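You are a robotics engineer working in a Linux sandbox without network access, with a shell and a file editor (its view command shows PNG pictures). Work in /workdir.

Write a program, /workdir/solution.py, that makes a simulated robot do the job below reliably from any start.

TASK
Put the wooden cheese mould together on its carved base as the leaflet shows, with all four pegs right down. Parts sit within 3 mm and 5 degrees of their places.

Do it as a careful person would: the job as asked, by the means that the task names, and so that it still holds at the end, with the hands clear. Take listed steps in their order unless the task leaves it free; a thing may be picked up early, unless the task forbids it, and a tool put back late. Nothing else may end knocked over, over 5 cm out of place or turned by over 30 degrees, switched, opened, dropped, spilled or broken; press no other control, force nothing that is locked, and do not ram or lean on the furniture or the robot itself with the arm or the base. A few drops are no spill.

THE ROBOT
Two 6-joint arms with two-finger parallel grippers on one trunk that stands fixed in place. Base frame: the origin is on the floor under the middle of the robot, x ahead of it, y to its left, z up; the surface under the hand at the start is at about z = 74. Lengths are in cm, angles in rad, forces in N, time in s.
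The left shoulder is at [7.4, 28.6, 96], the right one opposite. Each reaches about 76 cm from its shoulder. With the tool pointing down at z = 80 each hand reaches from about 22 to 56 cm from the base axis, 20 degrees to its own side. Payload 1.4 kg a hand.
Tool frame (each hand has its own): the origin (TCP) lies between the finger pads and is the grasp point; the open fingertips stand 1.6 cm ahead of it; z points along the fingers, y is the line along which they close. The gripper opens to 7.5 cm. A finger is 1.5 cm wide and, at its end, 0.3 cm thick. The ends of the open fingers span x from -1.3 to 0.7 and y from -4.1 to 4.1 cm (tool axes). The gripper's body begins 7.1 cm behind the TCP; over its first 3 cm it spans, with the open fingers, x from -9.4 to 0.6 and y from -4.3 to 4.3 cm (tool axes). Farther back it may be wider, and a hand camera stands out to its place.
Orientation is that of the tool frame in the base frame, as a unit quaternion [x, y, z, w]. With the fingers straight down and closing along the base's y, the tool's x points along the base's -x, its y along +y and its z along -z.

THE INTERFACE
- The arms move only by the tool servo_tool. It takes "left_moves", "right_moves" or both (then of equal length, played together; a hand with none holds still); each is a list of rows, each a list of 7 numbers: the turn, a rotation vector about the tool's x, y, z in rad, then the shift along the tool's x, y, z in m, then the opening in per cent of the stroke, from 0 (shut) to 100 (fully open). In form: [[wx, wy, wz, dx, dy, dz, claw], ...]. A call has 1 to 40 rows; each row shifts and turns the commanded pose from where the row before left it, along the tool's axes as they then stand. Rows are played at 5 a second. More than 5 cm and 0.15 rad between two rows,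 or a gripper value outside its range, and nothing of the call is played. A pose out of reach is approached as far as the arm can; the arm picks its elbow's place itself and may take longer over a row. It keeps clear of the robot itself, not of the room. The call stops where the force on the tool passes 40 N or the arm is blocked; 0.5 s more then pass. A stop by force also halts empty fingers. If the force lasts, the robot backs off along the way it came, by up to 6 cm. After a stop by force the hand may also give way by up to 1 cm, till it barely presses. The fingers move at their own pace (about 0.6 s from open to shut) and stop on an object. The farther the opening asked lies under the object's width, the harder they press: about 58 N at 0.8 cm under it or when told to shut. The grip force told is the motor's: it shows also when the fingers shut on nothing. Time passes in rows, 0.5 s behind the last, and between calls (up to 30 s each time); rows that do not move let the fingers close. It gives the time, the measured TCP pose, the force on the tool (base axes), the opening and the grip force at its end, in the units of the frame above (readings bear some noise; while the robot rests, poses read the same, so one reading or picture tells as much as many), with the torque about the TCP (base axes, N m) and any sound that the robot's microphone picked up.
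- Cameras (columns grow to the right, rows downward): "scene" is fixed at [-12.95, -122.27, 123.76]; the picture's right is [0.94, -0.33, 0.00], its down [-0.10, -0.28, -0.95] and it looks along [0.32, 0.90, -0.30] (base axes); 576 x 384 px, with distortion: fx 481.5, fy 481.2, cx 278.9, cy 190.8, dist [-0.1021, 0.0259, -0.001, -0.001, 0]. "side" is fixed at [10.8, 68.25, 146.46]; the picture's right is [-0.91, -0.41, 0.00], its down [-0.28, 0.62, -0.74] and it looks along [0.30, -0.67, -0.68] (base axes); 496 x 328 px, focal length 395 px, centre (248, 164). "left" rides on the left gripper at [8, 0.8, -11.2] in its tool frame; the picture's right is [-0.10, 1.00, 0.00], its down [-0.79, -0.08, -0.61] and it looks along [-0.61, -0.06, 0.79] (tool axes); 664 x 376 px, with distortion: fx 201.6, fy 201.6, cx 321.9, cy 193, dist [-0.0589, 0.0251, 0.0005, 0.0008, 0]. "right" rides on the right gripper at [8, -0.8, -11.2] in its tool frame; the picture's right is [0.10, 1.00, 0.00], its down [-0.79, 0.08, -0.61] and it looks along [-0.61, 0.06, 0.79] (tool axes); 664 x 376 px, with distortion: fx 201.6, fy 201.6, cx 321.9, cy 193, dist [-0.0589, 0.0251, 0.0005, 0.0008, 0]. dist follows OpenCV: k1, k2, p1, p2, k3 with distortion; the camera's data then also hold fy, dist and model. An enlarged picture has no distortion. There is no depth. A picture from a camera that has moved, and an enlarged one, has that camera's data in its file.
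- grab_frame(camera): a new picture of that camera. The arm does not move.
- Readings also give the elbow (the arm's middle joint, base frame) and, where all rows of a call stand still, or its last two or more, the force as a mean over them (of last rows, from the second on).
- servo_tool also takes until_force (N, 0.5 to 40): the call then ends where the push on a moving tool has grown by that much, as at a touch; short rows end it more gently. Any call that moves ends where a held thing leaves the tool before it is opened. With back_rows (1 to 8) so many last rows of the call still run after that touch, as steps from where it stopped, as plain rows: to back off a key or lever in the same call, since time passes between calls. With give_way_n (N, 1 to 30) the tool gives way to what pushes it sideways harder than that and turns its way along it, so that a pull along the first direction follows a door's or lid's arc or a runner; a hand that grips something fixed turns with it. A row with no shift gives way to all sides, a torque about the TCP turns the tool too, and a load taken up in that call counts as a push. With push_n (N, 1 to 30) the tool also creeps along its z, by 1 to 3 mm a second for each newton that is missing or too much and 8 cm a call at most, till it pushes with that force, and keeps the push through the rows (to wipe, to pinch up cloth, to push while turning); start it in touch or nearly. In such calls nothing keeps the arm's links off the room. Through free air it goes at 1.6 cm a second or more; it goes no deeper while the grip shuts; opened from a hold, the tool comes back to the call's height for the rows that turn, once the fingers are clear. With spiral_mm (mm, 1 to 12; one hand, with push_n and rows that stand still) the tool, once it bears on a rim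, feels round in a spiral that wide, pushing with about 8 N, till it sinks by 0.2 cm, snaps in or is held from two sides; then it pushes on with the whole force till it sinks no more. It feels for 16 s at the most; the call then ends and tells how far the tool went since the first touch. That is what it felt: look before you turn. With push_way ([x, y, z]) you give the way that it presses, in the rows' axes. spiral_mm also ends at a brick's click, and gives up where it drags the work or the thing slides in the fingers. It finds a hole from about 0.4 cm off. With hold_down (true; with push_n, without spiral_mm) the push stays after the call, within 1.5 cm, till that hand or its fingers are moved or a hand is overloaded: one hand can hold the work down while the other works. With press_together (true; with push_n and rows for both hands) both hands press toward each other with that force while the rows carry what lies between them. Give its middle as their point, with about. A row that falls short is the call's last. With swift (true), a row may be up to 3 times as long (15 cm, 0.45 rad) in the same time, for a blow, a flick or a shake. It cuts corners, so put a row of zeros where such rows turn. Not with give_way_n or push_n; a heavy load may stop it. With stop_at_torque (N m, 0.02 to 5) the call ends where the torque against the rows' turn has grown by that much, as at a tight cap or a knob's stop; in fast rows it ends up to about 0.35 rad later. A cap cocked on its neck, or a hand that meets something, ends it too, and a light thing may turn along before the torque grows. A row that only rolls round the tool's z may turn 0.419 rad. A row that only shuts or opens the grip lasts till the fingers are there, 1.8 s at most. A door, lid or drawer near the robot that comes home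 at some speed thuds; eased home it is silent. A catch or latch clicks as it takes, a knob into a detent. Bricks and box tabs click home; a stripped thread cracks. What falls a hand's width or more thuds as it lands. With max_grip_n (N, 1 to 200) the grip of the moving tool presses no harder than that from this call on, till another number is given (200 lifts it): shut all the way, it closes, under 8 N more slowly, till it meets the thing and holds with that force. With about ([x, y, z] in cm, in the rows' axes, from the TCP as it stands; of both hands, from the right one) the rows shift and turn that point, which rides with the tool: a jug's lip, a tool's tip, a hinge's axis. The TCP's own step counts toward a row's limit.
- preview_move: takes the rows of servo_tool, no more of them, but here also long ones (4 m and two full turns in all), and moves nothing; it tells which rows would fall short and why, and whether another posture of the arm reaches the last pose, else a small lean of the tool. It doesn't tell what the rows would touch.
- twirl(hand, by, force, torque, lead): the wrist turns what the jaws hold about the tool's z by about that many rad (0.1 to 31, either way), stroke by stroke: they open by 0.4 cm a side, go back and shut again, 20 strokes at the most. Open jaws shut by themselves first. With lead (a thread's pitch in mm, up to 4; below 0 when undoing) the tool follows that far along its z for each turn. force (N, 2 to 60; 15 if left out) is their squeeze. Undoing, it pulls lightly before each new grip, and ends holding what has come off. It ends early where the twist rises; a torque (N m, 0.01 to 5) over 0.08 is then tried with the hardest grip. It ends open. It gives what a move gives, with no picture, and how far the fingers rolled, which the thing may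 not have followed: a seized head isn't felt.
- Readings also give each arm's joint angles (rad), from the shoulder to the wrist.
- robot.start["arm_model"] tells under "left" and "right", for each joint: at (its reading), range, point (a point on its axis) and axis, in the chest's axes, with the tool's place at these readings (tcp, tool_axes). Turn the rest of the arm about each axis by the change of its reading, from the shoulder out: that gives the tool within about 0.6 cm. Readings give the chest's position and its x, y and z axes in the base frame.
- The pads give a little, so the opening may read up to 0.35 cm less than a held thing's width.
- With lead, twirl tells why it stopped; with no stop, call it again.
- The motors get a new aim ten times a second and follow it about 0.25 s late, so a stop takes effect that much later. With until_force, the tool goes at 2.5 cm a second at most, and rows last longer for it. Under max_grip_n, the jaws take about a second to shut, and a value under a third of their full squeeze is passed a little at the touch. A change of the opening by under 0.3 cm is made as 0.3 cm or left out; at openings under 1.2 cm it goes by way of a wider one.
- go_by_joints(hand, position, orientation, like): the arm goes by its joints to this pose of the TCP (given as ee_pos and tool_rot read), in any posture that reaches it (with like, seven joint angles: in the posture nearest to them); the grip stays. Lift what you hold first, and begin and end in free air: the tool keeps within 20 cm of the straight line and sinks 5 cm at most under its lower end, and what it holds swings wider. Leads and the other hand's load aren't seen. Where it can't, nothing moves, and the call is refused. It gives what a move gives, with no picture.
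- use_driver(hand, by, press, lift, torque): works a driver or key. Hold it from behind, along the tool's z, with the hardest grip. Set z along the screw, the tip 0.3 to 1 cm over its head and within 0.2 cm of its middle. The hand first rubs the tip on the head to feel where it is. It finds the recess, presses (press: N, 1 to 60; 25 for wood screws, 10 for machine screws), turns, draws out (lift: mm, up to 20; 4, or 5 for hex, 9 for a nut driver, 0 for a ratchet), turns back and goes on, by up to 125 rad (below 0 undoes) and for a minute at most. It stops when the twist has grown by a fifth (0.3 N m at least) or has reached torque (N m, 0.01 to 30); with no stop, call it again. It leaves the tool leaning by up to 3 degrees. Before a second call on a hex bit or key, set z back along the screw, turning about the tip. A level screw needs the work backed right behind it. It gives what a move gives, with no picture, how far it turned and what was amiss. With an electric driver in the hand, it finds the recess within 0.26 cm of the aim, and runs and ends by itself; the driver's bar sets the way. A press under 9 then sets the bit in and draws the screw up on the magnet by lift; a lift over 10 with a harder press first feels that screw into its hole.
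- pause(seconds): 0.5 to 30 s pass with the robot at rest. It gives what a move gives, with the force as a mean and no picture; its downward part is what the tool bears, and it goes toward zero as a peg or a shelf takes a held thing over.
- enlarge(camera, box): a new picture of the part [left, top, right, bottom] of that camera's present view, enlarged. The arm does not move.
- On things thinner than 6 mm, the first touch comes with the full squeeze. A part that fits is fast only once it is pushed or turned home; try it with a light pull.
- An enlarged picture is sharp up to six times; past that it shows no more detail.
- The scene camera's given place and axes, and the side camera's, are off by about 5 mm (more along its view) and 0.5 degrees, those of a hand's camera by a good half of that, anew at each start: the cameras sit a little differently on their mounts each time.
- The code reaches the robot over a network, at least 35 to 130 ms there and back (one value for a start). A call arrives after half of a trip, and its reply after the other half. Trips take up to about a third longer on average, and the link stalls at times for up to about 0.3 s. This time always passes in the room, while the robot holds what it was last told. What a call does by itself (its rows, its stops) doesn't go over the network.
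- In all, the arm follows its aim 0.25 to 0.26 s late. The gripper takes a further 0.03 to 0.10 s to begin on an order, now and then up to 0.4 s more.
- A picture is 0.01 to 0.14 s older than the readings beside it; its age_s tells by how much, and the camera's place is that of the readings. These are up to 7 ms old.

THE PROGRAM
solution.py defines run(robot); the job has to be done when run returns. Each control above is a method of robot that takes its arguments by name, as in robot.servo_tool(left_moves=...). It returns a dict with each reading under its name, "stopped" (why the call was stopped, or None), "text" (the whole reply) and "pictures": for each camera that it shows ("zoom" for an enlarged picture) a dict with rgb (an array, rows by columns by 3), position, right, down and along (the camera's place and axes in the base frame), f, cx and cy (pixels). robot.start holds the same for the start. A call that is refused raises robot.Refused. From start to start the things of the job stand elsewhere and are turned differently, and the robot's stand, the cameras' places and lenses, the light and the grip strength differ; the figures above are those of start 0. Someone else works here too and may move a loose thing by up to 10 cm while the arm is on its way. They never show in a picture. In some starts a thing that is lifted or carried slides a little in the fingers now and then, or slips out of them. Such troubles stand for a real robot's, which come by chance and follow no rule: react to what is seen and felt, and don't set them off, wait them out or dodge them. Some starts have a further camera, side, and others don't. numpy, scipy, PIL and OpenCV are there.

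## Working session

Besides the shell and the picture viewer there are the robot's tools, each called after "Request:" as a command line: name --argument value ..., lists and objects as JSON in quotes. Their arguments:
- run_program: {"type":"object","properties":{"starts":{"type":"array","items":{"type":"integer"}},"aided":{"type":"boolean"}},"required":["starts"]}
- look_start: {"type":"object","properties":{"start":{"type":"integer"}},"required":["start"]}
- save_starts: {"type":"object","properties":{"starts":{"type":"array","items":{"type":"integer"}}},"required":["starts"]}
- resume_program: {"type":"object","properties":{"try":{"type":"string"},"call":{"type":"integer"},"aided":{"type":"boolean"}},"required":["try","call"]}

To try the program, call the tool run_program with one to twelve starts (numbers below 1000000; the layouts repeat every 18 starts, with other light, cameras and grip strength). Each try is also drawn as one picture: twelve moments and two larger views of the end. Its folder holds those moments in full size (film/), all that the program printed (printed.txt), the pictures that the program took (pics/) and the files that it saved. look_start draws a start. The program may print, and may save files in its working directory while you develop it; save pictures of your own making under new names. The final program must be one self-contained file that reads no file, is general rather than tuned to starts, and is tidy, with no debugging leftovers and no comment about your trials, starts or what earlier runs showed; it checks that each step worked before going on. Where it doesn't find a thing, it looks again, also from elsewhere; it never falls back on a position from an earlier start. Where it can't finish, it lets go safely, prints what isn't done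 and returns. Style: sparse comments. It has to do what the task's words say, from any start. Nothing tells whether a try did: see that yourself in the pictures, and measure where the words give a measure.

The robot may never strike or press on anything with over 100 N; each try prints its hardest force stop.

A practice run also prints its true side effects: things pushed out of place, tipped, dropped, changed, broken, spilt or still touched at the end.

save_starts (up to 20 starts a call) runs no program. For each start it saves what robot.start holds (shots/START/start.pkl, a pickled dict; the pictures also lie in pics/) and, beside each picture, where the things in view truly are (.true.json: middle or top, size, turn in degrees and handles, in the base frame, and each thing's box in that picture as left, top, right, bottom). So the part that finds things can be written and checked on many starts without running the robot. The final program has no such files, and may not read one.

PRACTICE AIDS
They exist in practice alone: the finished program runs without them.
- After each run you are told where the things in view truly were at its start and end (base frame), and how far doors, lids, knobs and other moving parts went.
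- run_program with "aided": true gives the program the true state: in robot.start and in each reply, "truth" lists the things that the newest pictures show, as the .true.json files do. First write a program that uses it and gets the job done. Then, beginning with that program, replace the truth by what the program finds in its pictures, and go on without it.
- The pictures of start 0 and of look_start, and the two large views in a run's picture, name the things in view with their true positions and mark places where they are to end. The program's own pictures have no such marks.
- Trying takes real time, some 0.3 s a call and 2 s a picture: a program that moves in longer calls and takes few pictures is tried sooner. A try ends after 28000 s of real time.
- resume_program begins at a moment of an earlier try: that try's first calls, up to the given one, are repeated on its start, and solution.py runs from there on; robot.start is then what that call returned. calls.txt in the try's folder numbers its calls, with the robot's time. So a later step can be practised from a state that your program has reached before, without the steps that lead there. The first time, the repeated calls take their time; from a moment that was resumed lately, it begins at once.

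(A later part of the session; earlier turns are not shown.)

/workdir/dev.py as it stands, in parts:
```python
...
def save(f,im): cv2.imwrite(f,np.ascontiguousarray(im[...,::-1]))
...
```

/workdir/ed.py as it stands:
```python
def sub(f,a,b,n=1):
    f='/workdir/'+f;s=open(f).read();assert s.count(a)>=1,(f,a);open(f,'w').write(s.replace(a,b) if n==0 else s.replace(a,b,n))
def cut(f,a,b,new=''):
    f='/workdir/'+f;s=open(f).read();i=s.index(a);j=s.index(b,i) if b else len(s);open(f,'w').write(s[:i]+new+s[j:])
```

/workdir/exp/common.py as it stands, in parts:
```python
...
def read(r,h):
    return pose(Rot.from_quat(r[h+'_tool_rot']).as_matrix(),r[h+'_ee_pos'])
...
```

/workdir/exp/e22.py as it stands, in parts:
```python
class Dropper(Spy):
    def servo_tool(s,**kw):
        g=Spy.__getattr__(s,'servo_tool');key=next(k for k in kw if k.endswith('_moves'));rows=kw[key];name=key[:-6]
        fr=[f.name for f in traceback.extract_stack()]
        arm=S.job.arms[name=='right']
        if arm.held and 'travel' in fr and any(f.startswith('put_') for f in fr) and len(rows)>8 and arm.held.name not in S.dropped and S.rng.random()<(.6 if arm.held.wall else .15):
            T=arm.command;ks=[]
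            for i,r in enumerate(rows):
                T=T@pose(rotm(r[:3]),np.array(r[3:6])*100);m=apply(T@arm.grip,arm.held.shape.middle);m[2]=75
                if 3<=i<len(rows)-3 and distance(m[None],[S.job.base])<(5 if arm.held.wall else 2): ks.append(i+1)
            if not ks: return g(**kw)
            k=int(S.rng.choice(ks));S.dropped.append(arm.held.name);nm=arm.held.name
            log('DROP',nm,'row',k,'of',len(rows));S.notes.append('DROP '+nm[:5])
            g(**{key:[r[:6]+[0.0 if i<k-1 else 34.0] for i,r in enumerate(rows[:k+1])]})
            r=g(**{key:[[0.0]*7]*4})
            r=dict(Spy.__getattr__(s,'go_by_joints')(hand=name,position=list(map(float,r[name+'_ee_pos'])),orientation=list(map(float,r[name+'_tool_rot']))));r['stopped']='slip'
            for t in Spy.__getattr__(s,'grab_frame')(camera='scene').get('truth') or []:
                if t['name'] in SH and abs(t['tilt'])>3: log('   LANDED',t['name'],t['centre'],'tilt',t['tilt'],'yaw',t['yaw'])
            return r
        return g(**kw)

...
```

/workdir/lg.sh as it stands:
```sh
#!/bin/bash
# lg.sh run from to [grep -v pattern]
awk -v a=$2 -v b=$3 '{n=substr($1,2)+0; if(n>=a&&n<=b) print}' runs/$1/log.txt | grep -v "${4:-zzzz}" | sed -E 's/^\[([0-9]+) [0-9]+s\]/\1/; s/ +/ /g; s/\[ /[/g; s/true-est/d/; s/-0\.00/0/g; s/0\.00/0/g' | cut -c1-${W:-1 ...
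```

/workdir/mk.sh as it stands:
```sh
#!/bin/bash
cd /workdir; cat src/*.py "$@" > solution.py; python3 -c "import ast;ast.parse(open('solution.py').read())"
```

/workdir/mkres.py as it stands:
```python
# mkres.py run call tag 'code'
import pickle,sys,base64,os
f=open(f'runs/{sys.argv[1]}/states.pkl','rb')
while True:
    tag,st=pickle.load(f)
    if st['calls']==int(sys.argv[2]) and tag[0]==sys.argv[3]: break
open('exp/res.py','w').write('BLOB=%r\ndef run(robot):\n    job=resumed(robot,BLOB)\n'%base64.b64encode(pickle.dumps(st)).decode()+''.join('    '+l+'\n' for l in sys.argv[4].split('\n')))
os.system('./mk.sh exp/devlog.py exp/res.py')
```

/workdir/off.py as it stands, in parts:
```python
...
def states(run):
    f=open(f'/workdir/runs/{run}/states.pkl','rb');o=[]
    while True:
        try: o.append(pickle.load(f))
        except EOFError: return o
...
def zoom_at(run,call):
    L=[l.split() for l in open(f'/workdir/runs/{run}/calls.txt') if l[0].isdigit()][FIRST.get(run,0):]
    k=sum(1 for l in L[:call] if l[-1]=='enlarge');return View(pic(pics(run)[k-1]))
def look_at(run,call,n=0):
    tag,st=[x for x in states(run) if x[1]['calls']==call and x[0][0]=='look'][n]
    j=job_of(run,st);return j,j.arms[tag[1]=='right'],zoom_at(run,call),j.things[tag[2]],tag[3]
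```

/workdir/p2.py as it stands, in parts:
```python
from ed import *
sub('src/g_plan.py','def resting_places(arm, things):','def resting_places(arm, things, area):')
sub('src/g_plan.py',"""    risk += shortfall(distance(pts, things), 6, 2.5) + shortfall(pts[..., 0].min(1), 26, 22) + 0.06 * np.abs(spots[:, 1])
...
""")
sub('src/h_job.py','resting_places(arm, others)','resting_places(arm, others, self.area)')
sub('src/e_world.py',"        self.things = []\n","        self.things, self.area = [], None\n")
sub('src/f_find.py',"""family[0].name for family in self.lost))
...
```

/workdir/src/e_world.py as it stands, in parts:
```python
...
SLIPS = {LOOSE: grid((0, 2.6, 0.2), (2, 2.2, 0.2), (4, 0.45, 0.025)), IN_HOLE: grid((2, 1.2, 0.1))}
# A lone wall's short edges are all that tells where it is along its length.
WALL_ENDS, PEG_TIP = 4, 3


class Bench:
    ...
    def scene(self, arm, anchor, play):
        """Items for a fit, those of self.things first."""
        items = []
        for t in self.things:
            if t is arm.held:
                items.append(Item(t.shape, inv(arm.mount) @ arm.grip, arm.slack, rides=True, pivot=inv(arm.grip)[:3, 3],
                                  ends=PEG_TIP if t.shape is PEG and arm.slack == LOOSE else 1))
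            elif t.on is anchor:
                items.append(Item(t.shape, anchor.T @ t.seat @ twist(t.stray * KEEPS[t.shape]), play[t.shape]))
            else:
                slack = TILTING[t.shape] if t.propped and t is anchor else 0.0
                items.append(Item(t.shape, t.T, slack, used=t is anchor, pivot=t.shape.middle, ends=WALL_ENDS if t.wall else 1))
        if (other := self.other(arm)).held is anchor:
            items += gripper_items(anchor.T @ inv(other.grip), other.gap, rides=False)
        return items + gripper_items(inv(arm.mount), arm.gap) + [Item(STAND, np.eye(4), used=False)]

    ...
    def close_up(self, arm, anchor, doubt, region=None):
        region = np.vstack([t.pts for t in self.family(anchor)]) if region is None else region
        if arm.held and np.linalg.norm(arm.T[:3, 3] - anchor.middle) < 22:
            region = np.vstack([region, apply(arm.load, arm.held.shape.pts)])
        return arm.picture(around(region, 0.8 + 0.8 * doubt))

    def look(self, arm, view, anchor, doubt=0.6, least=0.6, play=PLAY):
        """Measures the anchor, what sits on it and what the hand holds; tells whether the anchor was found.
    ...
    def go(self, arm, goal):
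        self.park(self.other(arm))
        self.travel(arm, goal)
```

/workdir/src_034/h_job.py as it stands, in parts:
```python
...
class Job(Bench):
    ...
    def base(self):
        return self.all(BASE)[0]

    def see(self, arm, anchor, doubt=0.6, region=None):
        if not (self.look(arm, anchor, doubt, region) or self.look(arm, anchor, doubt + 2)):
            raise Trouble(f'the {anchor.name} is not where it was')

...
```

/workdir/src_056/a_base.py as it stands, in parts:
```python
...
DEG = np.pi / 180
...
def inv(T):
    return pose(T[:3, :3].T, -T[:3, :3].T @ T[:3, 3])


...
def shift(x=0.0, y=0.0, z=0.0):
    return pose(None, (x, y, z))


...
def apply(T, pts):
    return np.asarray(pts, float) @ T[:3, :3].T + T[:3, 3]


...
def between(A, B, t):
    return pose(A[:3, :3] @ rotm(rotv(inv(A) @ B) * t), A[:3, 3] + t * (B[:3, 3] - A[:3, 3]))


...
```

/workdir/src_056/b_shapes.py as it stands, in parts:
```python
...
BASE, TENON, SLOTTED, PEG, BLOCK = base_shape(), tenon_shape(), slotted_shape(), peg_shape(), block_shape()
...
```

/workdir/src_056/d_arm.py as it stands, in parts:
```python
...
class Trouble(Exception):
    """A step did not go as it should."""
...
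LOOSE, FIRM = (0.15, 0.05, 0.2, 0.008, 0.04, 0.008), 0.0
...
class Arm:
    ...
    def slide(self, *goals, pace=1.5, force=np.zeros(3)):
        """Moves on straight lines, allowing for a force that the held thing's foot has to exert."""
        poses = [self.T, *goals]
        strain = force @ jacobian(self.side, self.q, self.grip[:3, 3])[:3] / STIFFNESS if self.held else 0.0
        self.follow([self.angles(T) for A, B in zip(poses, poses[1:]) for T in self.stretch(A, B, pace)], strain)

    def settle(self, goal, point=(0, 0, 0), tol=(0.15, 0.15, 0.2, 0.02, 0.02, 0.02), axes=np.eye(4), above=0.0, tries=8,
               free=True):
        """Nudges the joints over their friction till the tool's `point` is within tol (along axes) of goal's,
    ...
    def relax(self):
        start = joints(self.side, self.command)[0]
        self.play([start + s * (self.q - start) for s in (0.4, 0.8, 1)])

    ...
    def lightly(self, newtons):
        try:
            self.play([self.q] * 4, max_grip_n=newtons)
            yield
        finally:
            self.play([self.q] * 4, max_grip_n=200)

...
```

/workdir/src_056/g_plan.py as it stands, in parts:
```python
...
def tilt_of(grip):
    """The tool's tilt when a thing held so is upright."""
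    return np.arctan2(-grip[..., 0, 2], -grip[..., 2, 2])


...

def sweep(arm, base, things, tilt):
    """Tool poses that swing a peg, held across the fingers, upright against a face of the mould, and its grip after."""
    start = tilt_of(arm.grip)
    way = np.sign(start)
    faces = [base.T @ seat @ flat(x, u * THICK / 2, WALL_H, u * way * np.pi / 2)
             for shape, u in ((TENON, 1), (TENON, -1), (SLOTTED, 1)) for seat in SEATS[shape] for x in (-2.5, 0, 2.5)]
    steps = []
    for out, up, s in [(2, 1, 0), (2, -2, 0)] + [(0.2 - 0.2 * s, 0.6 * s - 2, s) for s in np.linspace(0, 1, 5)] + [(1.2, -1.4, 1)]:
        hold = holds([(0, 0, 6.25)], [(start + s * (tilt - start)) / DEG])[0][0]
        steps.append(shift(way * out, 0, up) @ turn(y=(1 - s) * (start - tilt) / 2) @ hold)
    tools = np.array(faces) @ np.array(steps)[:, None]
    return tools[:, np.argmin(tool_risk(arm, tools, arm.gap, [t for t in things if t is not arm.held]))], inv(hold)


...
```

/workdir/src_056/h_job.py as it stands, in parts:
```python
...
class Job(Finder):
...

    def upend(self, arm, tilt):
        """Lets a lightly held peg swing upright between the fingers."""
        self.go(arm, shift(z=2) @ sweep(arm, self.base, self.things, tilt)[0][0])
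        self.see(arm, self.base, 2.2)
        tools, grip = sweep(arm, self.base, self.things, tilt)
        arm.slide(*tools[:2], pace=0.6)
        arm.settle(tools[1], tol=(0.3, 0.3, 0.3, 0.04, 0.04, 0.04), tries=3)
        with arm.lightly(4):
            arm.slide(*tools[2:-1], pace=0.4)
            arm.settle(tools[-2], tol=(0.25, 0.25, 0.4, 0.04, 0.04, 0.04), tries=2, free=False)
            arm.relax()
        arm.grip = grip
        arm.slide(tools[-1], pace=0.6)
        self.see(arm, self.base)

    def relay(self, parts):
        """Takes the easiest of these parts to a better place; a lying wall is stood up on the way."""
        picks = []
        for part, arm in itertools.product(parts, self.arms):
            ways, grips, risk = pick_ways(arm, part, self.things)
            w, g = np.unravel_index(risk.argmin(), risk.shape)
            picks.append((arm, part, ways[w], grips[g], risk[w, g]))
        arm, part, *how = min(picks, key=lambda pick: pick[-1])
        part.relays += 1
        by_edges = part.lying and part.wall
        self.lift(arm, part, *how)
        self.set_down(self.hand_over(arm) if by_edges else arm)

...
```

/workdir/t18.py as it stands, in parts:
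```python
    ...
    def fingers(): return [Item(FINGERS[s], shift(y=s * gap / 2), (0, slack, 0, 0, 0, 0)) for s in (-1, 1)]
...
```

```bash
cd /workdir && python3 - <<'E'
from ed import *
sub('src/e_world.py',"ends=PEG_TIP if t.shape is PEG and arm.slack == LOOSE else 1","ends=ENDS if t.shape is PEG and arm.slack == LOOSE else 1")
sub('src/e_world.py',"ends=WALL_ENDS if t.wall else 1","ends=ENDS if t.wall else 1")
sub('src/e_world.py',"""# A lone wall's short edges are all that tells where it is along its length.
WALL_ENDS, PEG_TIP = 4, 3
""","""# Only its short edges tell where a lone wall is along its length, and how a peg hangs in the fingers.
ENDS = 5
""")
E
grep -n "WALL_ENDS" src/*.py exp/devlog.py; cat > /tmp/pg.py <<'E'
exec(open('/workdir/off.py').read())
run='057_start190'
for ENDS in (4,5,6):
  for call in (110,113,115,143):
    j,arm,view,anchor,a=look_at(run,call)
    j.look(arm,view,anchor,*a)
    print(ENDS,call,arm.slack==LOOSE,arm.grip[:3,3],tilt_of(arm.grip)/DEG,arm.held.share,apply(inv(j.base.T),arm.held.middle))
E
python3 /tmp/pg.py
```

```text
4 110 True [ 3.29 -0.04  6.08] 30.48857612935222 0.7964291478402934 [2.41 4.29 9.42]
4 113 True [5.77 0.00 3.75] 59.47454089264653 0.9657189746955998 [-3.73  7.32 14.27]
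4 115 True [5.78 0.01 3.71] 59.413423830781944 0.952300667460093 [-3.49  7.24 12.53]
4 143 True [ 5.82 -0.02  3.62] 58.912052317096936 0.937326802038163 [-3.76  8.07 12.56]
5 110 True [ 3.29 -0.04  6.08] 30.48857612935222 0.7964291478402934 [2.41 4.29 9.42]
5 113 True [5.77 0.00 3.75] 59.186265943324806 0.9683950141245949 [-3.73  7.33 14.27]
5 115 True [5.78 0.02 3.65] 56.45264167570019 0.916288619989845 [-3.49  7.44 12.66]
5 143 True [ 5.83 -0.02  3.61] 59.12501170995183 0.9422515186231166 [-3.76  8.06 12.56]
6 110 True [ 3.29 -0.04  6.08] 30.48857612935222 0.7964291478402934 [2.41 4.29 9.42]
6 113 True [5.77 0.00 3.75] 59.170961611725744 0.9706718740844119 [-3.73  7.33 14.27]
6 115 True [5.78 0.02 3.65] 56.46052808260414 0.9222298359888376 [-3.49  7.44 12.66]
6 143 True [ 5.83 -0.02  3.61] 59.33820725292102 0.9425742856216996 [-3.76  8.06 12.56]
```

```bash
cd /workdir && python3 - <<'E'
from ed import *
cut('src/h_job.py',"    def upend(self, arm, tilt):","    def relay(self, parts):",'''    def upend(self, arm, tilt):
        """Lets a lightly held peg swing upright between the fingers."""
        for depth in (2.4, 3, 3):
            self.go(arm, shift(z=2) @ sweep(arm, self.base, self.things, tilt, depth)[0][0])
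            self.see(arm, self.base, 2.2)
            (tools, hold), before = sweep(arm, self.base, self.things, tilt, depth), inv(arm.grip)
            arm.slide(*tools[:2], pace=0.6)
            arm.settle(tools[1], tol=(0.3, 0.3, 0.3, 0.04, 0.04, 0.04), tries=3)
            with arm.lightly(4):
                arm.slide(*tools[2:-1], pace=0.4)
                arm.settle(tools[-2], tol=(0.25, 0.25, 0.4, 0.04, 0.04, 0.04), tries=2, free=False)
                arm.relax()
            arm.slide(tools[-1], pace=0.6)
            view, fits = self.close_up(arm, self.base, 2), []
            for s in (1, 0.7, 0.35, 0):
                arm.grip = inv(between(before, hold, s))
                self.look(arm, view, self.base)
                fits.append((arm.held.share + 0.03 * s, arm.grip))
            arm.grip = max(fits, key=lambda f: f[0])[1]
            if abs(tilt_of(arm.grip) - tilt) < 14 * DEG:
                return
        raise Trouble('a peg does not swing upright')

''')
sub('src/g_plan.py','''def sweep(arm, base, things, tilt):
    """Tool poses that swing a peg, held across the fingers, upright against a face of the mould, and its grip after."""''','''def sweep(arm, base, things, tilt, depth):
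    """Tool poses that swing a peg, held across the fingers, upright against a face of the mould, and the hold after."""''')
sub('src/g_plan.py','''    start = tilt_of(arm.grip)
    way = np.sign(start)
''','''    start = tilt_of(arm.grip)
    way = np.sign(start - tilt)
''')
sub('src/g_plan.py','''    for out, up, s in [(2, 1, 0), (2, -2, 0)] + [(0.2 - 0.2 * s, 0.6 * s - 2, s) for s in np.linspace(0, 1, 5)] + [(1.2, -1.4, 1)]:
''','''    for out, up, s in [(2, 1 + depth, 0), (2, 0, 0), *[(0.2 - 0.2 * s, 0.6 * s, s) for s in np.linspace(0, 1, 5)], (1.2, 0.6, 1)]:
''')
sub('src/g_plan.py',"steps.append(shift(way * out, 0, up) @","steps.append(shift(way * out, 0, up - depth) @")
sub('src/g_plan.py',"if t is not arm.held]))], inv(hold)","if t is not arm.held]))], hold")
E
python3 - <<'E'
exec(open('/workdir/off.py').read())
print([(s['calls'],t[0]) for t,s in states('057_start190') if 60<s['calls']<105])
E
```

```text
[(61, 'look'), (67, 'back_off'), (68, 'back_off'), (70, 'survey'), (74, 'search'), (75, 'identify'), (76, 'look'), (76, 'identify'), (77, 'look'), (77, 'identify'), (78, 'identify'), (79, 'identify'), (80, 'look'), (80, 'inspect'), (83, 'look'), (83, 'look'), (83, 'move'), (87, 'look'), (89, 'look'), (98, 'upend'), (101, 'look')]
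```

```bash
cd /workdir && sed -i "s/^def log(\(.*\)/def log(\1/" exp/devlog.py && grep -n "TEXT" exp/devlog.py | cut -c1-250; python3 mkres.py 057_start190 70 survey "undone=job.work()
job.clear()
print(undone,S.notes,S.calls,verdict(job))"
```

```text
25:            if odd: log('TEXT',k,' | '.join(odd)[:420])
```

Request:
resume_program --try "057_start190" --call 572 --aided true

```text
start 190: the program ran to its end; ended at 1359 s after 233 calls; force stops 1, the hardest at 40 N; side effects: none; picture: runs/058_start190/film.png
truly, at the start (base frame, cm): carved mould base middle [58.5, -2.3, 75.0], turned -111.0 degrees; tenon wall middle [41.7, 24.9, 77.0], turned -100.0 degrees; slotted wall middle [49.1, 35.7, 77.0], turned 162.0 degrees; tenon wall middle [42.7, -26.8, 77.0], turned 47.0 degrees; slotted wall middle [59.5, -29.0, 77.0], turned 29.0 degrees; mould peg middle [34.7, 9.6, 78.0], turned -86.0 degrees; mould peg middle [34.9, 5.6, 78.0], turned -86.0 degrees; mould peg middle [35.2, 1.6, 78.0], turned -86.0 degrees; mould peg middle [35.5, -2.4, 78.0], turned -86.0 degrees; peg block middle [35.1, 3.6, 75.6], turned -86.0 degrees
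truly, at the end (base frame, cm): carved mould base middle [50.6, -5.2, 75.0], turned -109.0 degrees; tenon wall middle [45.1, -3.3, 78.4], turned 71.0 degrees; slotted wall middle [52.4, 0.3, 78.4], turned 71.0 degrees; tenon wall middle [56.0, -7.1, 78.4], turned 71.0 degrees; slotted wall middle [48.6, -10.7, 78.4], turned 71.0 degrees; mould peg middle [58.4, -0.3, 79.7], turned -35.0 degrees; mould peg middle [53.7, -13.8, 79.8], turned -19.0 degrees; mould peg middle [47.4, 3.5, 79.8], turned -50.0 degrees; mould peg middle [42.7, -10.0, 79.8], turned 115.0 degrees
Starting over from what is there: the left hand does not get round the peg
Starting over from what is there: the right hand does not get round the peg
[] ['mend slott'] 230 p0.05 p0.11 p0.15 p0.16 s0.09 s0.11 t0.01 t0.10
```

```bash
cd /workdir && sed -i "25s/if odd:/odd=[o for o in odd if not o.startswith('stops so far')]\n            if odd:/" exp/devlog.py; sed -n 20,28p exp/devlog.py | cut -c1-200; W=150 ./lg.sh 058_start190 1 135 'stops so far: 1, the hardest at 40 N$\| tenon [01n]\| slott [01n]\|^[0-9]* peg \|>> [isb]' | head -90
```

```text
        f=getattr(s._r,k)
        def g(**kw):
            r=f(**kw);S.calls+=1;S.t=r.get('t',S.t);S.reply=r if 'left_force' in r else getattr(S,'reply',None)
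            if r.get('truth'): S.truth=r['truth'];S.all.update({(t['name'],tuple(t['centre'])):t for t in r['truth']})
            odd=[l for l in r.get('text','').splitlines() if not l.startswith(('t:','left_','right_','chest','truth')) and 'joints allow' not in l and k not in ('enlarge','grab_frame')]
            odd=[o for o in odd if not o.startswith('stops so far')]
            if odd: log('TEXT',k,' | '.join(odd)[:420])
            return r
        return g
9 identify [47.00 -4.00 75.60]
10 try base 0.96 [50.50 -4.00 74.00 0 0 72.44]
10 look left base 0.96 [51.37 -5.09 72.71] err [-0.29] [1.55 2.51] f 760 
10 peg nan [7.26 -5.90 2.11 -0.13 -0.10 0] d [0.02 0.14 0.09]
10 peg nan [-7.12 -5.84 2.26 0.19 0.39 0] d [0 0.02 0.04]
10 peg 0.93 [7.30 5.84 2.26 -0.03 -0.18 0] d [0.11 -0.01 0.04]
10 identify [36.00 1.00 75.60]
11 try peg block 0.96 [36.00 1.50 74.00 0 0 -84.91]
11 look left peg block 0.96 [35.34 3.07 -84.87] err [-0.35] [1.41 3.58] f 615 
11 identify [56.56 5.51 74.82]
12 identify [49.50 7.68 74.82]
13 try peg propped 0.85 [49.97 7.42 75.17 0 60 -4.44]
13 try peg propped 0.73 [49.53 7.88 75.14 0 45.00 -4.44]
13 try peg propped 0.76 [50.20 7.85 75.84 -60.88 74.26 -98.13]
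13 try peg propped 0.82 [50.19 7.38 75.20 0 75.00 -11.94]
13 try peg propped 0.75 [50.25 7.59 75.10 0 30 3.06]
13 identify [34.44 -8.51 74.82]
14 try peg lying 0.84 [29.64 -6.34 74.29 0 84.00 -19.44]
14 try peg propped 0.86 [29.82 -4.92 75.84 -60.90 74.25 -105.66]
14 try peg propped 0.79 [30.15 -4.10 77.57 -142.80 0 145.56]
14 try peg propped 0.86 [29.63 -5.81 75.20 0 75.00 -11.94]
14 try peg propped 0.86 [29.92 -5.27 75.17 0 60 -4.44]
14 look left peg 0.86 [29.64 -6.34 -19.44] err [-0.35] [1.41 3.58] f 699 FAILED 
15 look left peg block 0.88 [35.33 3.08 -84.87] err [-0.34] [1.43 3.60] f 581 
15 look left peg block 0.88 [35.32 3.06 -84.87] err [-0.37] [1.38 3.61] f 581 
15 look left peg block 0.88 [35.32 3.06 -84.87] err [-0.36] [1.39 3.61] f 581 
15 look left peg block 0.88 [35.33 3.07 -84.87] err [-0.35] [1.42 3.59] f 581 
16 look left base 0.90 [51.38 -5.06 72.62] err [-0.09] [1.78 2.59] f 455 
16 peg 0.92 [7.23 -5.90 2.08 -0.16 -0.34 0] d [0.06 0.14 0.12]
16 peg 0.99 [-7.13 -5.84 2.23 0.35 0.55 0] d [0 0.04 0.07]
16 peg 0.91 [7.29 5.83 2.31 -0.06 -0.18 0] d [0.12 0 -0.01]
16 peg 0.18 [-7.20 5.82 3.20 0 0 -180] d [0.11 -11.65 -0.90]
22 look right peg block 0.96 [35.09 3.30 -86.13] err [-0.05] [-0.21 -0.95] f 530 
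23 look right base 0.93 [50.37 -5.18 71.56] err [0.26] [-0.26 -0.31] f 388 
23 peg 1.00 [7.24 -5.88 2.14 -0.70 0.26 0] d [0.01 0.09 0.06]
23 peg 1.00 [-7.14 -5.84 2.27 0.22 0.27 0] d [0.03 0.03 0.03]
23 peg 1.00 [7.29 5.84 2.37 -0.56 0.06 0] d [0.11 -0.05 -0.07]
23 identify [44.44 -15.51 74.82]
24 identify [53.50 -18.32 74.82]
25 identify [40.51 -5.56 74.82]
27 look right peg block 0.88 [35.08 3.29 -86.12] err [-0.01] [-0.25 -0.94] f 532 
27 look right peg block 0.88 [35.13 3.28 -86.11] err [0.06] [-0.34 -1.01] f 532 
27 look right peg block 0.88 [35.13 3.29 -86.11] err [0.04] [-0.32 -1.02] f 532 
27 look right peg block 0.88 [35.10 3.29 -86.12] err [0] [-0.26 -0.98] f 532 
28 look right base 0.91 [50.46 -5.19 71.55] err [0.23] [-0.30 -0.51] f 376 
28 peg 1.00 [7.24 -5.88 2.14 -0.88 0.48 0] d [-0.01 0.08 0.06]
28 peg 0.99 [-7.14 -5.83 2.30 0.09 0.20 0] d [0.04 0.01 0]
28 peg 1.00 [7.29 5.85 2.34 -0.77 0.13 0] d [0.11 -0.07 -0.04]
28 peg 0.29 [-7.20 5.82 3.20 0 0 -180] d [0.11 -11.65 -0.90]
34 look left peg block 0.97 [35.77 3.43 -84.84] err [-0.21] [1.47 2.46] f 871 
35 look left base 0.93 [51.43 -4.79 72.84] err [-0.03] [1.47 2.45] f 591 
35 peg 0.99 [7.24 -5.89 2.15 -0.39 0.17 0] d [0.01 0.12 0.05]
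35 peg 0.98 [-7.13 -5.84 2.26 0.28 0.66 0] d [0 0.03 0.04]
35 peg 0.93 [7.30 5.83 2.35 -0.23 0.30 0] d [0.09 -0.02 -0.05]
35 identify [50.44 7.49 74.82]
36 identify [34.44 -7.51 74.82]
37 try peg lying 0.88 [30.64 -6.34 74.29 0 84.00 -19.44]
37 try peg propped 0.69 [31.19 -3.48 79.15 -155.88 0 138.06]
37 try peg propped 0.79 [30.65 -4.10 77.57 -142.80 0 145.56]
37 try peg propped 0.61 [31.86 -6.16 75.10 0 30 70.56]
37 try peg propped 0.87 [30.32 -4.92 75.84 -60.90 74.25 -105.66]
37 try peg propped 0.87 [29.63 -5.31 75.20 0 75.00 -11.94]
37 look left peg 0.87 [30.58 -5.46 -19.66] err [-0.50] [2.22 1.69] f 959 
37 FOUND base [51.43 -4.79 75.00] d [-0.93 -0.41 0] yaw -2
37 FOUND peg block [35.77 3.43 75.60] d [-0.57 0.07 0] yaw -2
37 FOUND peg [33.86 -6.63 74.66] d [-1.16 -0.47 -0.06] yaw 82
40 look left base 0.95 [50.24 -5.84 72.39] err [-0.80] [2.21 3.12] f 341 
40 peg 0.96 [7.24 -5.90 2.14 -0.29 0.16 0] d [0.02 0.13 0.06]
40 peg 0.99 [-7.14 -5.84 2.25 0.21 0.52 0] d [0.02 0.03 0.05]
40 peg 0.90 [7.29 5.84 2.26 -0.24 0.06 0] d [0.11 -0.02 0.04]
40 look left base 0.95 [50.24 -5.85 72.39] err [-0.80] [2.17 3.11] f 341 ASKEW
40 peg 0.96 [7.26 -5.90 2.13 -0.29 0.03 0] d [0 0.13 0.07]
40 peg 0.99 [-7.12 -5.84 2.25 0.19 0.42 0] d [0 0.02 0.05]
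40 peg 0.90 [7.35 5.84 2.25 -0.18 -0.34 0] d [0.08 -0.02 0.05]
40 faults ['s0.9', 'p-0.5', 'p0.3', 'p0.3', 't0.0', 't0.0', 's0.2']
40 MOVE peg [30.58 -5.46] seat [-7.20 5.82] risk 5.4 left skew 84 hold [-0.06 0 1.80] tilt 5 yaw -18
40 LIFT left peg [33.86 -6.63 74.66] [36.41 -7.54 75.80 -179.83 0 160.34] risk 5.4
41 claw 2.9 2.94
44 look left peg 0.89 [28.93 -6.99 -18.55] err [-0.68] [2.11 3.19] f 405 
45 slide miss [-0.02 -0.12 -0.34] [0.13 0.12 0.01] F [0.4, -1.2, 0.6]
46 look left peg 0.94 [28.72 -7.19 -18.62] err [-0.68] [2.08 3.26] f 484 
47 settle True 1 [-0.09 0.17 -0.19] [0.69 0.51 0.46]
48 slide miss [0 0.05 -1.32] [0.31 0.50 0.07] F [-2.3, 1.7, 4.8]
53 settle False 5 [-0.06 0.02 -1.29] [-0.13 1.02 0.20]
53 TROUBLE the left hand does not get round the peg
55 slide miss [-0.04 -0.06 0.39] [-0.37 -0.30 -0.05] F [1.3, -1.3, -0.3]
59 identify [54.00 -1.00 75.60]
60 try base 0.95 [51.50 -4.50 74.00 0 0 72.39]
60 look left base 0.95 [51.40 -5.09 72.74] err [-0.19] [1.68 2.59] f 643 
60 peg 0.89 [7.24 -5.90 2.09 -0.21 -0.39 0] d [0.05 0.14 0.11]
```

```bash
cd /workdir && grep -n ">> upend" runs/058_start190/log.txt; n=$(grep ">> upend" runs/058_start190/log.txt | head -1 | sed -E 's/^\[([0-9]+).*/\1/'); W=150 ./lg.sh 058_start190 $((n-2)) $((n+45)) 'stops so far: 1, the hardest at 40 N$\| tenon [01n]\| slott [01n]\|^[0-9]* peg \|>> [isb]\|look left base\|look right base' | head -50
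```

```text
437:[159 1238s] >> upend
157 settle True 4 [-0.06 -0.09 -0.14] [-0.21 0.54 -0.30]
158 claw 0 1.51
159 slide miss [0.17 0.15 0.25] [0.34 -0.38 0] F [0.4, -0.5, -0.3]
159 >> upend
162 peg 1.00 [7.26 -5.90 2.15 -0.27 0.39 0] d [-0.01 0.13 0.05]
162 peg 0.96 [-7.13 -5.84 2.24 0.13 0.27 0] d [0.03 0.02 0.06]
162 peg 1.00 [7.32 5.84 2.29 -0.33 0.03 0] d [0.05 0.06 0.01]
162 HELD peg 0.96 [-3.49 3.58 9.64 -0.11 52.89 -88.80] d [0.01 -0.07 -0.05] grip [-0.97 -0.01 6.24]
163 slide miss [0.12 0.11 0.48] [0.17 -0.38 -0.08] F [-0.8, 0.0, -1.0]
166 settle True 3 [-0.04 0 -0.22] [-0.29 0.28 -0.06]
168 slide miss [-0.17 0.10 0.38] [0.50 0.36 0.24] F [0.9, 0.2, 0.3]
171 slide miss [0.16 0.08 0.26] [0.47 -0.14 0] F [-0.4, 0.1, -0.1]
172 peg 0.99 [7.25 -5.89 2.08 -0.38 0.56 0] d [-0.12 0.09 0.12]
172 peg nan [-7.13 -5.84 2.24 0.13 0.27 0] d [-0.01 0.11 0.06]
172 peg 1.00 [7.31 5.83 2.28 -0.03 0.14 0] d [0 -0.04 0.02]
172 HELD peg 0.58 [-2.68 3.87 5.14 -1.19 -0.40 -90.37] d [-0.12 0.03 -0.74] grip [-0.06 0 6.95]
172 peg 0.99 [7.25 -5.89 2.08 -0.38 0.63 0] d [-0.12 0.09 0.12]
172 peg nan [-7.13 -5.84 2.24 0.13 0.27 0] d [-0.01 0.11 0.06]
172 peg 1.00 [7.30 5.83 2.26 -0.05 0.28 0] d [-0.01 -0.04 0.04]
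172 HELD peg 0.75 [-2.69 4.50 6.11 -1.37 8.67 -90.60] d [-0.11 -0.05 -1.67] grip [-0.39 0.02 5.99]
172 peg 0.99 [7.25 -5.89 2.08 -0.38 0.66 0] d [-0.12 0.09 0.12]
172 peg nan [-7.13 -5.84 2.24 0.13 0.27 0] d [-0.01 0.11 0.06]
172 peg 1.00 [7.30 5.83 2.26 -0.04 0.35 0] d [-0.01 -0.04 0.04]
172 HELD peg 0.11 [-2.53 9.74 9.02 -2.75 67.65 -93.43] d [-0.19 -2.58 -2.45] grip [-0.65 -0.01 6.49]
172 peg 0.99 [7.25 -5.89 2.08 -0.38 0.67 0] d [-0.12 0.09 0.12]
172 peg nan [-7.13 -5.84 2.24 0.13 0.27 0] d [-0.01 0.11 0.06]
172 peg 1.00 [7.30 5.83 2.26 -0.03 0.38 0] d [-0.01 -0.04 0.04]
172 HELD peg 0.50 [-2.43 10.27 12.70 -139.05 4.77 94.29] d [-0.24 -2.96 -3.93] grip [-0.97 -0.01 6.24]
172 >> put_peg
175 peg 1.00 [7.25 -5.89 2.13 -0.53 0.63 0] d [-0.11 0.08 0.07]
175 peg 0.92 [-7.13 -5.82 2.22 -0.42 0.50 0] d [-0.02 0.07 0.08]
175 peg 1.00 [7.29 5.82 2.28 0.26 0.24 0] d [0.01 -0.01 0.02]
175 HELD peg 1.00 [-3.65 6.06 9.34 0.61 -6.27 -0.34] d [0.24 0.08 -0.32] grip [-0.01 0.01 7.36]
176 slide miss [0.07 0.02 0.51] [0.20 -0.29 -0.26] F [0.3, -0.2, -0.7]
177 peg 1.00 [7.25 -5.89 2.16 -0.68 0.56 0] d [-0.11 0.06 0.04]
177 peg 0.96 [-7.15 -5.82 2.27 -0.52 0.37 0] d [0.01 0.06 0.04]
177 peg nan [7.29 5.82 2.28 0.26 0.24 0] d [0.01 -0.01 0.02]
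177 HELD peg 0.99 [-3.93 5.95 8.25 0.36 0.80 0.42] d [0.16 -0.02 -0.25] grip [-0.10 0.01 7.44]
178 settle True 1 [-0.30 -0.28 -0.80] [0.12 0.15 -0.43]
179 sink 1.10 [-0.10 -0.02 -0.61] F [-0.3, -0.9, 2.9]
180 press 3 moved [-0.01 0.01 -0.05] F [0.8, 0.0, 5.0]
181 >> gauge
182 peg 1.00 [7.24 -5.88 2.19 -0.69 0.48 0] d [-0.10 0.06 0.01]
182 peg 0.96 [-7.15 -5.82 2.27 -0.53 0.32 0] d [0.01 0.06 0.03]
182 peg nan [7.29 5.82 2.28 0.26 0.24 0] d [0.01 -0.01 0.02]
182 HELD peg 0.99 [-3.68 5.74 7.66 0.25 0.66 0.40] d [0.16 0.05 -0.26] grip [-0.10 0.01 7.44]
182 peg 1.00 [7.24 -5.88 2.19 -0.71 0.43 0] d [-0.10 0.06 0.01]
182 peg 0.94 [-7.15 -5.82 2.27 -0.55 0.29 0] d [0.01 0.06 0.03]
182 peg nan [7.29 5.82 2.28 0.26 0.24 0] d [0.01 -0.01 0.02]
182 HELD peg 1.00 [-3.53 5.77 7.40 0.26 1.31 0.40] d [-0.02 0.03 0] grip [-0.34 -0.01 7.70]
```

```bash
cd /workdir && sed -i "s/FIRST={/FIRST={'058_start190':572,/" off.py && python3 - <<'E'
exec(open('/workdir/off.py').read())
v=zoom_at('058_start190',172);Image.fromarray(v.rgb).save('v/z.png');print(v.size,v.f)
E
```

```text
[664 377] 279.9
```

View /workdir/v/z.png

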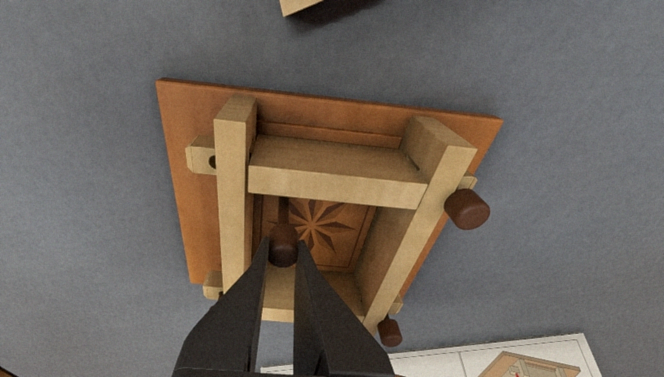

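```bash
cd /workdir && python3 - <<'E'
from ed import *
sub('src/h_job.py',"""            arm.slide(tools[-1], pace=0.6)
            view, fits""","""            arm.slide(tools[-1], shift(z=depth + 2) @ tools[-1], pace=0.6)
            view, fits""")
E
sed -i 's/S.rng.random()<(.6 if arm.held.wall else .15)/S.rng.random()<PD[arm.held.wall]/' exp/e22.py; sed -i '1i PD=(.5,0)' exp/e22.py; cat exp/e21.py | head -20
```

```text
class Dropper(Spy):
    def servo_tool(s,**kw):
        g=Spy.__getattr__(s,'servo_tool');key=next(k for k in kw if k.endswith('_moves'));rows=kw[key];name=key[:-6]
        fr=[f.name for f in traceback.extract_stack()]
        arm=S.job.arms[name=='right']
        if arm.held and 'travel' in fr and any(f.startswith('put_') for f in fr) and len(rows)>8 and S.drops<3 and S.rng.random()<(.3 if arm.held.wall else .35):
            k=int(S.rng.integers(4,min(len(rows)-3,19)));S.drops+=1
            log('DROP',arm.held.name,'row',k,'of',len(rows));S.notes.append('DROP '+arm.held.name[:5])
            g(**{key:[r[:6]+[0.0 if i<k-1 else 34.0] for i,r in enumerate(rows[:k+1])]})
            r=g(**{key:[[0.0]*7]*4})
            r=dict(Spy.__getattr__(s,'go_by_joints')(hand=name,position=list(map(float,r[name+'_ee_pos'])),orientation=list(map(float,r[name+'_tool_rot']))));r['stopped']='slip'
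            tr={}
            for c in ('scene',):
                for t in Spy.__getattr__(s,'grab_frame')(camera=c).get('truth') or []:
                    if t['name'] in SH: log('   LANDED',t['name'],t['centre'],'tilt',t['tilt'],'yaw',t['yaw'])
            return r
        return g(**kw)
def run(robot):
    S.rng=np.random.default_rng(int(abs(sum(robot.start['pictures']['scene']['position']))*1e4));S.drops=0
    job=S.job=Job(Dropper(robot))
```

```bash
cd /workdir && sed 's/(.3 if arm.held.wall else .35)/(0 if arm.held.wall else .4)/; s/S.drops<3/S.drops<2/' exp/e21.py > exp/e23.py && tail -4 exp/e23.py && ./mk.sh exp/devlog.py exp/e23.py
```

```text
    job=S.job=Job(Dropper(robot))
    undone=job.work()
    job.clear()
    print(undone,S.notes,S.calls,verdict(job))
```

Request:
run_program --starts '[197,198,199,200,201,202]' --aided true

```text
start 197: the program ran to its end; ended at 747 s after 463 calls; force stops 0; side effects: none; picture: runs/059_start197/film.png
truly, at the start (base frame, cm): carved mould base middle [48.4, -5.3, 75.0], turned -79.0 degrees; tenon wall middle [33.5, 13.5, 77.0], turned -16.0 degrees; slotted wall middle [43.6, 21.0, 77.0], turned -90.0 degrees; tenon wall middle [27.5, -36.2, 77.0], turned 96.0 degrees; slotted wall middle [53.3, -32.5, 77.0], turned -168.0 degrees; mould peg middle [28.3, -5.8, 78.0], turned -74.0 degrees; mould peg middle [29.4, -9.6, 78.0], turned -74.0 degrees; mould peg middle [30.5, -13.5, 78.0], turned -74.0 degrees; mould peg middle [31.5, -17.3, 78.0], turned -74.0 degrees; peg block middle [29.9, -11.6, 75.6], turned -74.0 degrees; leaflet middle [75.2, 3.6, 87.3], turned -84.0 degrees
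truly, at the end (base frame, cm): carved mould base middle [48.2, -5.4, 75.0], turned -80.0 degrees; tenon wall middle [53.9, -4.4, 78.4], turned 100.0 degrees; slotted wall middle [47.2, 0.4, 78.4], turned -80.0 degrees; tenon wall middle [42.5, -6.4, 78.4], turned -80.0 degrees; slotted wall middle [49.2, -11.2, 78.4], turned -80.0 degrees; mould peg middle [43.7, -13.5, 79.7], turned 85.0 degrees; mould peg middle [55.2, -11.4, 79.8], turned 11.0 degrees; mould peg middle [52.7, 2.7, 79.8], turned -35.0 degrees; mould peg middle [41.3, 0.6, 79.8], turned -66.0 degrees; peg block middle [30.1, -11.5, 75.6], turned -74.0 degrees
Starting over from what is there: a tenon wall slipped out of the right hand
[] [] 460 p0.02 p0.10 p0.13 p0.15 s0.09 s0.09 t0.03 t0.03

start 198: the program ran to its end; ended at 1873 s after 1020 calls; force stops 0; side effects: none; picture: runs/059_start198/film.png
truly, at the start (base frame, cm): carved mould base middle [41.7, -7.4, 75.0], turned 173.0 degrees; tenon wall middle [23.1, 23.0, 77.0], turned -56.0 degrees; slotted wall middle [44.5, 29.7, 77.0], turned 178.0 degrees; tenon wall middle [30.8, -44.8, 77.0], turned -21.0 degrees; slotted wall middle [33.1, -26.1, 77.0], turned -121.0 degrees; mould peg middle [21.9, -0.7, 78.0], turned -89.0 degrees; mould peg middle [22.0, -4.7, 78.0], turned -89.0 degrees; mould peg middle [22.1, -8.7, 78.0], turned -89.0 degrees; mould peg middle [22.1, -12.7, 78.0], turned -89.0 degrees; peg block middle [22.0, -6.7, 75.6], turned -89.0 degrees; leaflet middle [67.3, -5.7, 87.3], turned -92.0 degrees
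truly, at the end (base frame, cm): carved mould base middle [41.6, -8.0, 75.0], turned 174.0 degrees; tenon wall middle [42.2, -2.2, 78.4], turned 174.0 degrees; slotted wall middle [35.8, -7.5, 78.4], turned 174.0 degrees; tenon wall middle [41.0, -13.8, 78.4], turned -6.0 degrees; slotted wall middle [47.4, -8.6, 78.4], turned -6.0 degrees; mould peg middle [35.1, -1.5, 79.9], turned 9.0 degrees; mould peg middle [48.1, -14.5, 79.7], turned -5.0 degrees; mould peg middle [33.9, -13.1, 79.8], turned -111.0 degrees; mould peg middle [49.3, -2.9, 79.8], turned -110.0 degrees; peg block middle [22.0, -5.9, 75.6], turned -87.0 degrees
Starting over from what is there: a slotted wall slipped out of the left hand
Starting over from what is there: a peg slipped out of the right hand
Starting over from what is there: the left arm fell short
Starting over from what is there: a peg slipped out of the right hand
Starting over from what is there: the right hand does not get round the peg
Starting over from what is there: the left hand does not get round the peg
[] ['prop', 'DROP peg', 'drag', 'drag', 'prop', 'DROP peg', 'drag', 'prop', 'mend slott'] 1017 p0.07 p0.14 p0.14 p0.21 s0.03 s0.11 t0.01 t0.01

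start 199: the program ran to its end; ended at 1057 s after 635 calls; force stops 0; side effects: none; picture: runs/059_start199/film.png
truly, at the start (base frame, cm): carved mould base middle [55.3, 11.1, 75.0], turned -59.0 degrees; tenon wall middle [35.4, 30.2, 77.0], turned -74.0 degrees; slotted wall middle [54.9, 43.1, 77.0], turned -102.0 degrees; tenon wall middle [37.2, -33.4, 77.0], turned 85.0 degrees; slotted wall middle [42.6, -11.5, 77.0], turned 75.0 degrees; mould peg middle [33.3, 11.3, 78.0], turned -69.0 degrees; mould peg middle [34.7, 7.6, 78.0], turned -69.0 degrees; mould peg middle [36.2, 3.9, 78.0], turned -69.0 degrees; mould peg middle [37.6, 0.2, 78.0], turned -69.0 degrees; peg block middle [35.5, 5.7, 75.6], turned -69.0 degrees
truly, at the end (base frame, cm): carved mould base middle [46.5, 10.9, 75.0], turned -71.0 degrees; tenon wall middle [52.0, 12.9, 78.4], turned -71.0 degrees; slotted wall middle [44.6, 16.5, 78.4], turned -71.0 degrees; tenon wall middle [41.0, 9.1, 78.4], turned -71.0 degrees; slotted wall middle [48.4, 5.5, 78.4], turned 109.0 degrees; mould peg middle [32.9, 12.6, 79.8], turned -21.0 degrees; mould peg middle [54.3, 6.1, 79.7], turned 20.0 degrees; mould peg middle [36.2, 3.8, 78.0], turned -69.0 degrees; mould peg middle [37.7, 0.0, 78.0], turned -69.0 degrees
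Starting over from what is there: a peg slipped out of the left hand
Starting over from what is there: not found: peg
Starting over from what is there: not found: peg
['not found: peg', '3 x peg not put in'] ['mend slott', 'mend slott', 'mend slott', 'DROP peg'] 632 p0.12 p6.29 p6.59 p7.51 s0.08 s0.12 t0.09 t0.11

start 200: the program ran to its end; ended at 901 s after 522 calls; force stops 0; side effects: none; picture: runs/059_start200/film.png
truly, at the start (base frame, cm): carved mould base middle [57.3, 6.7, 75.0], turned 6.0 degrees; tenon wall middle [47.2, 29.8, 77.0], turned 80.0 degrees; slotted wall middle [61.6, 24.2, 77.0], turned 67.0 degrees; tenon wall middle [37.6, -24.1, 77.0], turned 103.0 degrees; slotted wall middle [51.0, -22.2, 77.0], turned 100.0 degrees; mould peg middle [36.5, 19.1, 78.0], turned -88.0 degrees; mould peg middle [36.7, 15.1, 78.0], turned -88.0 degrees; mould peg middle [36.8, 11.1, 78.0], turned -88.0 degrees; mould peg middle [36.9, 7.1, 78.0], turned -88.0 degrees; peg block middle [36.7, 13.1, 75.6], turned -88.0 degrees
truly, at the end (base frame, cm): carved mould base middle [48.4, -1.1, 75.0], turned 67.0 degrees; tenon wall middle [43.0, 1.2, 78.4], turned 67.0 degrees; slotted wall middle [50.7, 4.3, 78.4], turned 67.0 degrees; tenon wall middle [53.7, -3.4, 78.4], turned -114.0 degrees; slotted wall middle [46.0, -6.4, 78.4], turned 67.0 degrees; mould peg middle [56.5, 3.1, 79.8], turned -24.0 degrees; mould peg middle [50.8, -10.0, 79.8], turned -83.0 degrees; mould peg middle [45.9, 7.7, 79.8], turned -54.0 degrees; mould peg middle [40.2, -5.3, 79.8], turned 98.0 degrees; peg block middle [36.7, 13.0, 75.6], turned -88.0 degrees
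Starting over from what is there: a peg slipped out of the right hand
Starting over from what is there: a peg slipped out of the left hand
[] ['DROP peg', 'mend slott', 'DROP peg'] 519 p0.15 p0.18 p0.19 p0.20 s0.07 s0.14 t0.05 t0.06

start 201: the program ran to its end; ended at 1353 s after 815 calls; force stops 0; side effects: none; picture: runs/059_start201/film.png
truly, at the start (base frame, cm): carved mould base middle [44.2, -3.0, 75.0], turned 127.0 degrees; tenon wall middle [19.0, 22.0, 77.0], turned -92.0 degrees; slotted wall middle [26.9, 25.9, 77.0], turned 29.0 degrees; tenon wall middle [24.4, -29.3, 77.0], turned -89.0 degrees; slotted wall middle [42.1, -29.3, 77.0], turned 70.0 degrees; mould peg middle [22.8, -3.6, 78.0], turned -92.0 degrees; mould peg middle [22.7, -7.6, 78.0], turned -92.0 degrees; mould peg middle [22.6, -11.6, 78.0], turned -92.0 degrees; mould peg middle [22.5, -15.6, 78.0], turned -92.0 degrees; peg block middle [22.6, -9.6, 75.6], turned -92.0 degrees; leaflet middle [72.4, -15.8, 87.3], turned -93.0 degrees
truly, at the end (base frame, cm): carved mould base middle [45.6, -2.9, 75.0], turned 131.0 degrees; tenon wall middle [50.1, 0.9, 78.4], turned -49.0 degrees; slotted wall middle [41.8, 1.5, 78.4], turned 132.0 degrees; tenon wall middle [41.4, -6.8, 78.4], turned 131.0 degrees; slotted wall middle [49.6, -7.4, 78.4], turned 132.0 degrees; mould peg middle [46.1, -12.2, 79.9], turned 145.0 degrees; mould peg middle [36.7, -1.5, 79.8], turned 147.0 degrees; mould peg middle [45.3, 6.3, 79.8], turned -123.0 degrees; mould peg middle [54.8, -4.5, 79.8], turned -154.0 degrees; peg block middle [22.7, -9.3, 75.6], turned -91.0 degrees
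Starting over from what is there: a peg slipped out of the left hand
Starting over from what is there: stopped in row 14 (right hand): the arm was blocked (forearm on something outside); the commanded pose is now the measured one
Starting over from what is there: a peg slipped out of the right hand
[] ['DROP peg', 'drag', 'drag', 'drag', 'mend slott', 'DROP peg', 'mend peg'] 812 p0.12 p0.13 p0.27 p0.32 s0.02 s0.23 t0.11 t0.21

start 202: the program ran to its end; ended at 789 s after 511 calls; force stops 0; side effects: none; picture: runs/059_start202/film.png
truly, at the start (base frame, cm): carved mould base middle [58.2, 0.9, 75.0], turned -105.0 degrees; tenon wall middle [43.9, 23.8, 77.0], turned 172.0 degrees; slotted wall middle [61.8, 24.4, 77.0], turned 132.0 degrees; tenon wall middle [44.6, -36.7, 77.0], turned 102.0 degrees; slotted wall middle [51.7, -27.2, 77.0], turned -167.0 degrees; mould peg middle [41.4, 0.4, 78.0], turned -110.0 degrees; mould peg middle [40.0, -3.4, 78.0], turned -110.0 degrees; mould peg middle [38.7, -7.2, 78.0], turned -110.0 degrees; mould peg middle [37.4, -10.9, 78.0], turned -110.0 degrees; peg block middle [39.4, -5.3, 75.6], turned -110.0 degrees
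truly, at the end (base frame, cm): carved mould base middle [51.7, -4.6, 75.0], turned -104.0 degrees; tenon wall middle [46.1, -3.1, 78.4], turned 76.0 degrees; slotted wall middle [53.2, 1.2, 78.4], turned 76.0 degrees; tenon wall middle [57.3, -6.0, 78.4], turned -104.0 degrees; slotted wall middle [50.2, -10.2, 78.4], turned -104.0 degrees; mould peg middle [55.6, -12.9, 79.7], turned -180.0 degrees; mould peg middle [44.3, -10.0, 79.8], turned -104.0 degrees; mould peg middle [47.9, 3.9, 79.8], turned -43.0 degrees; mould peg middle [59.1, 1.0, 79.8], turned -150.0 degrees
[] ['mend slott', 'mend slott'] 508 p0.09 p0.10 p0.18 p0.20 s0.10 s0.20 t0.05 t0.10
```

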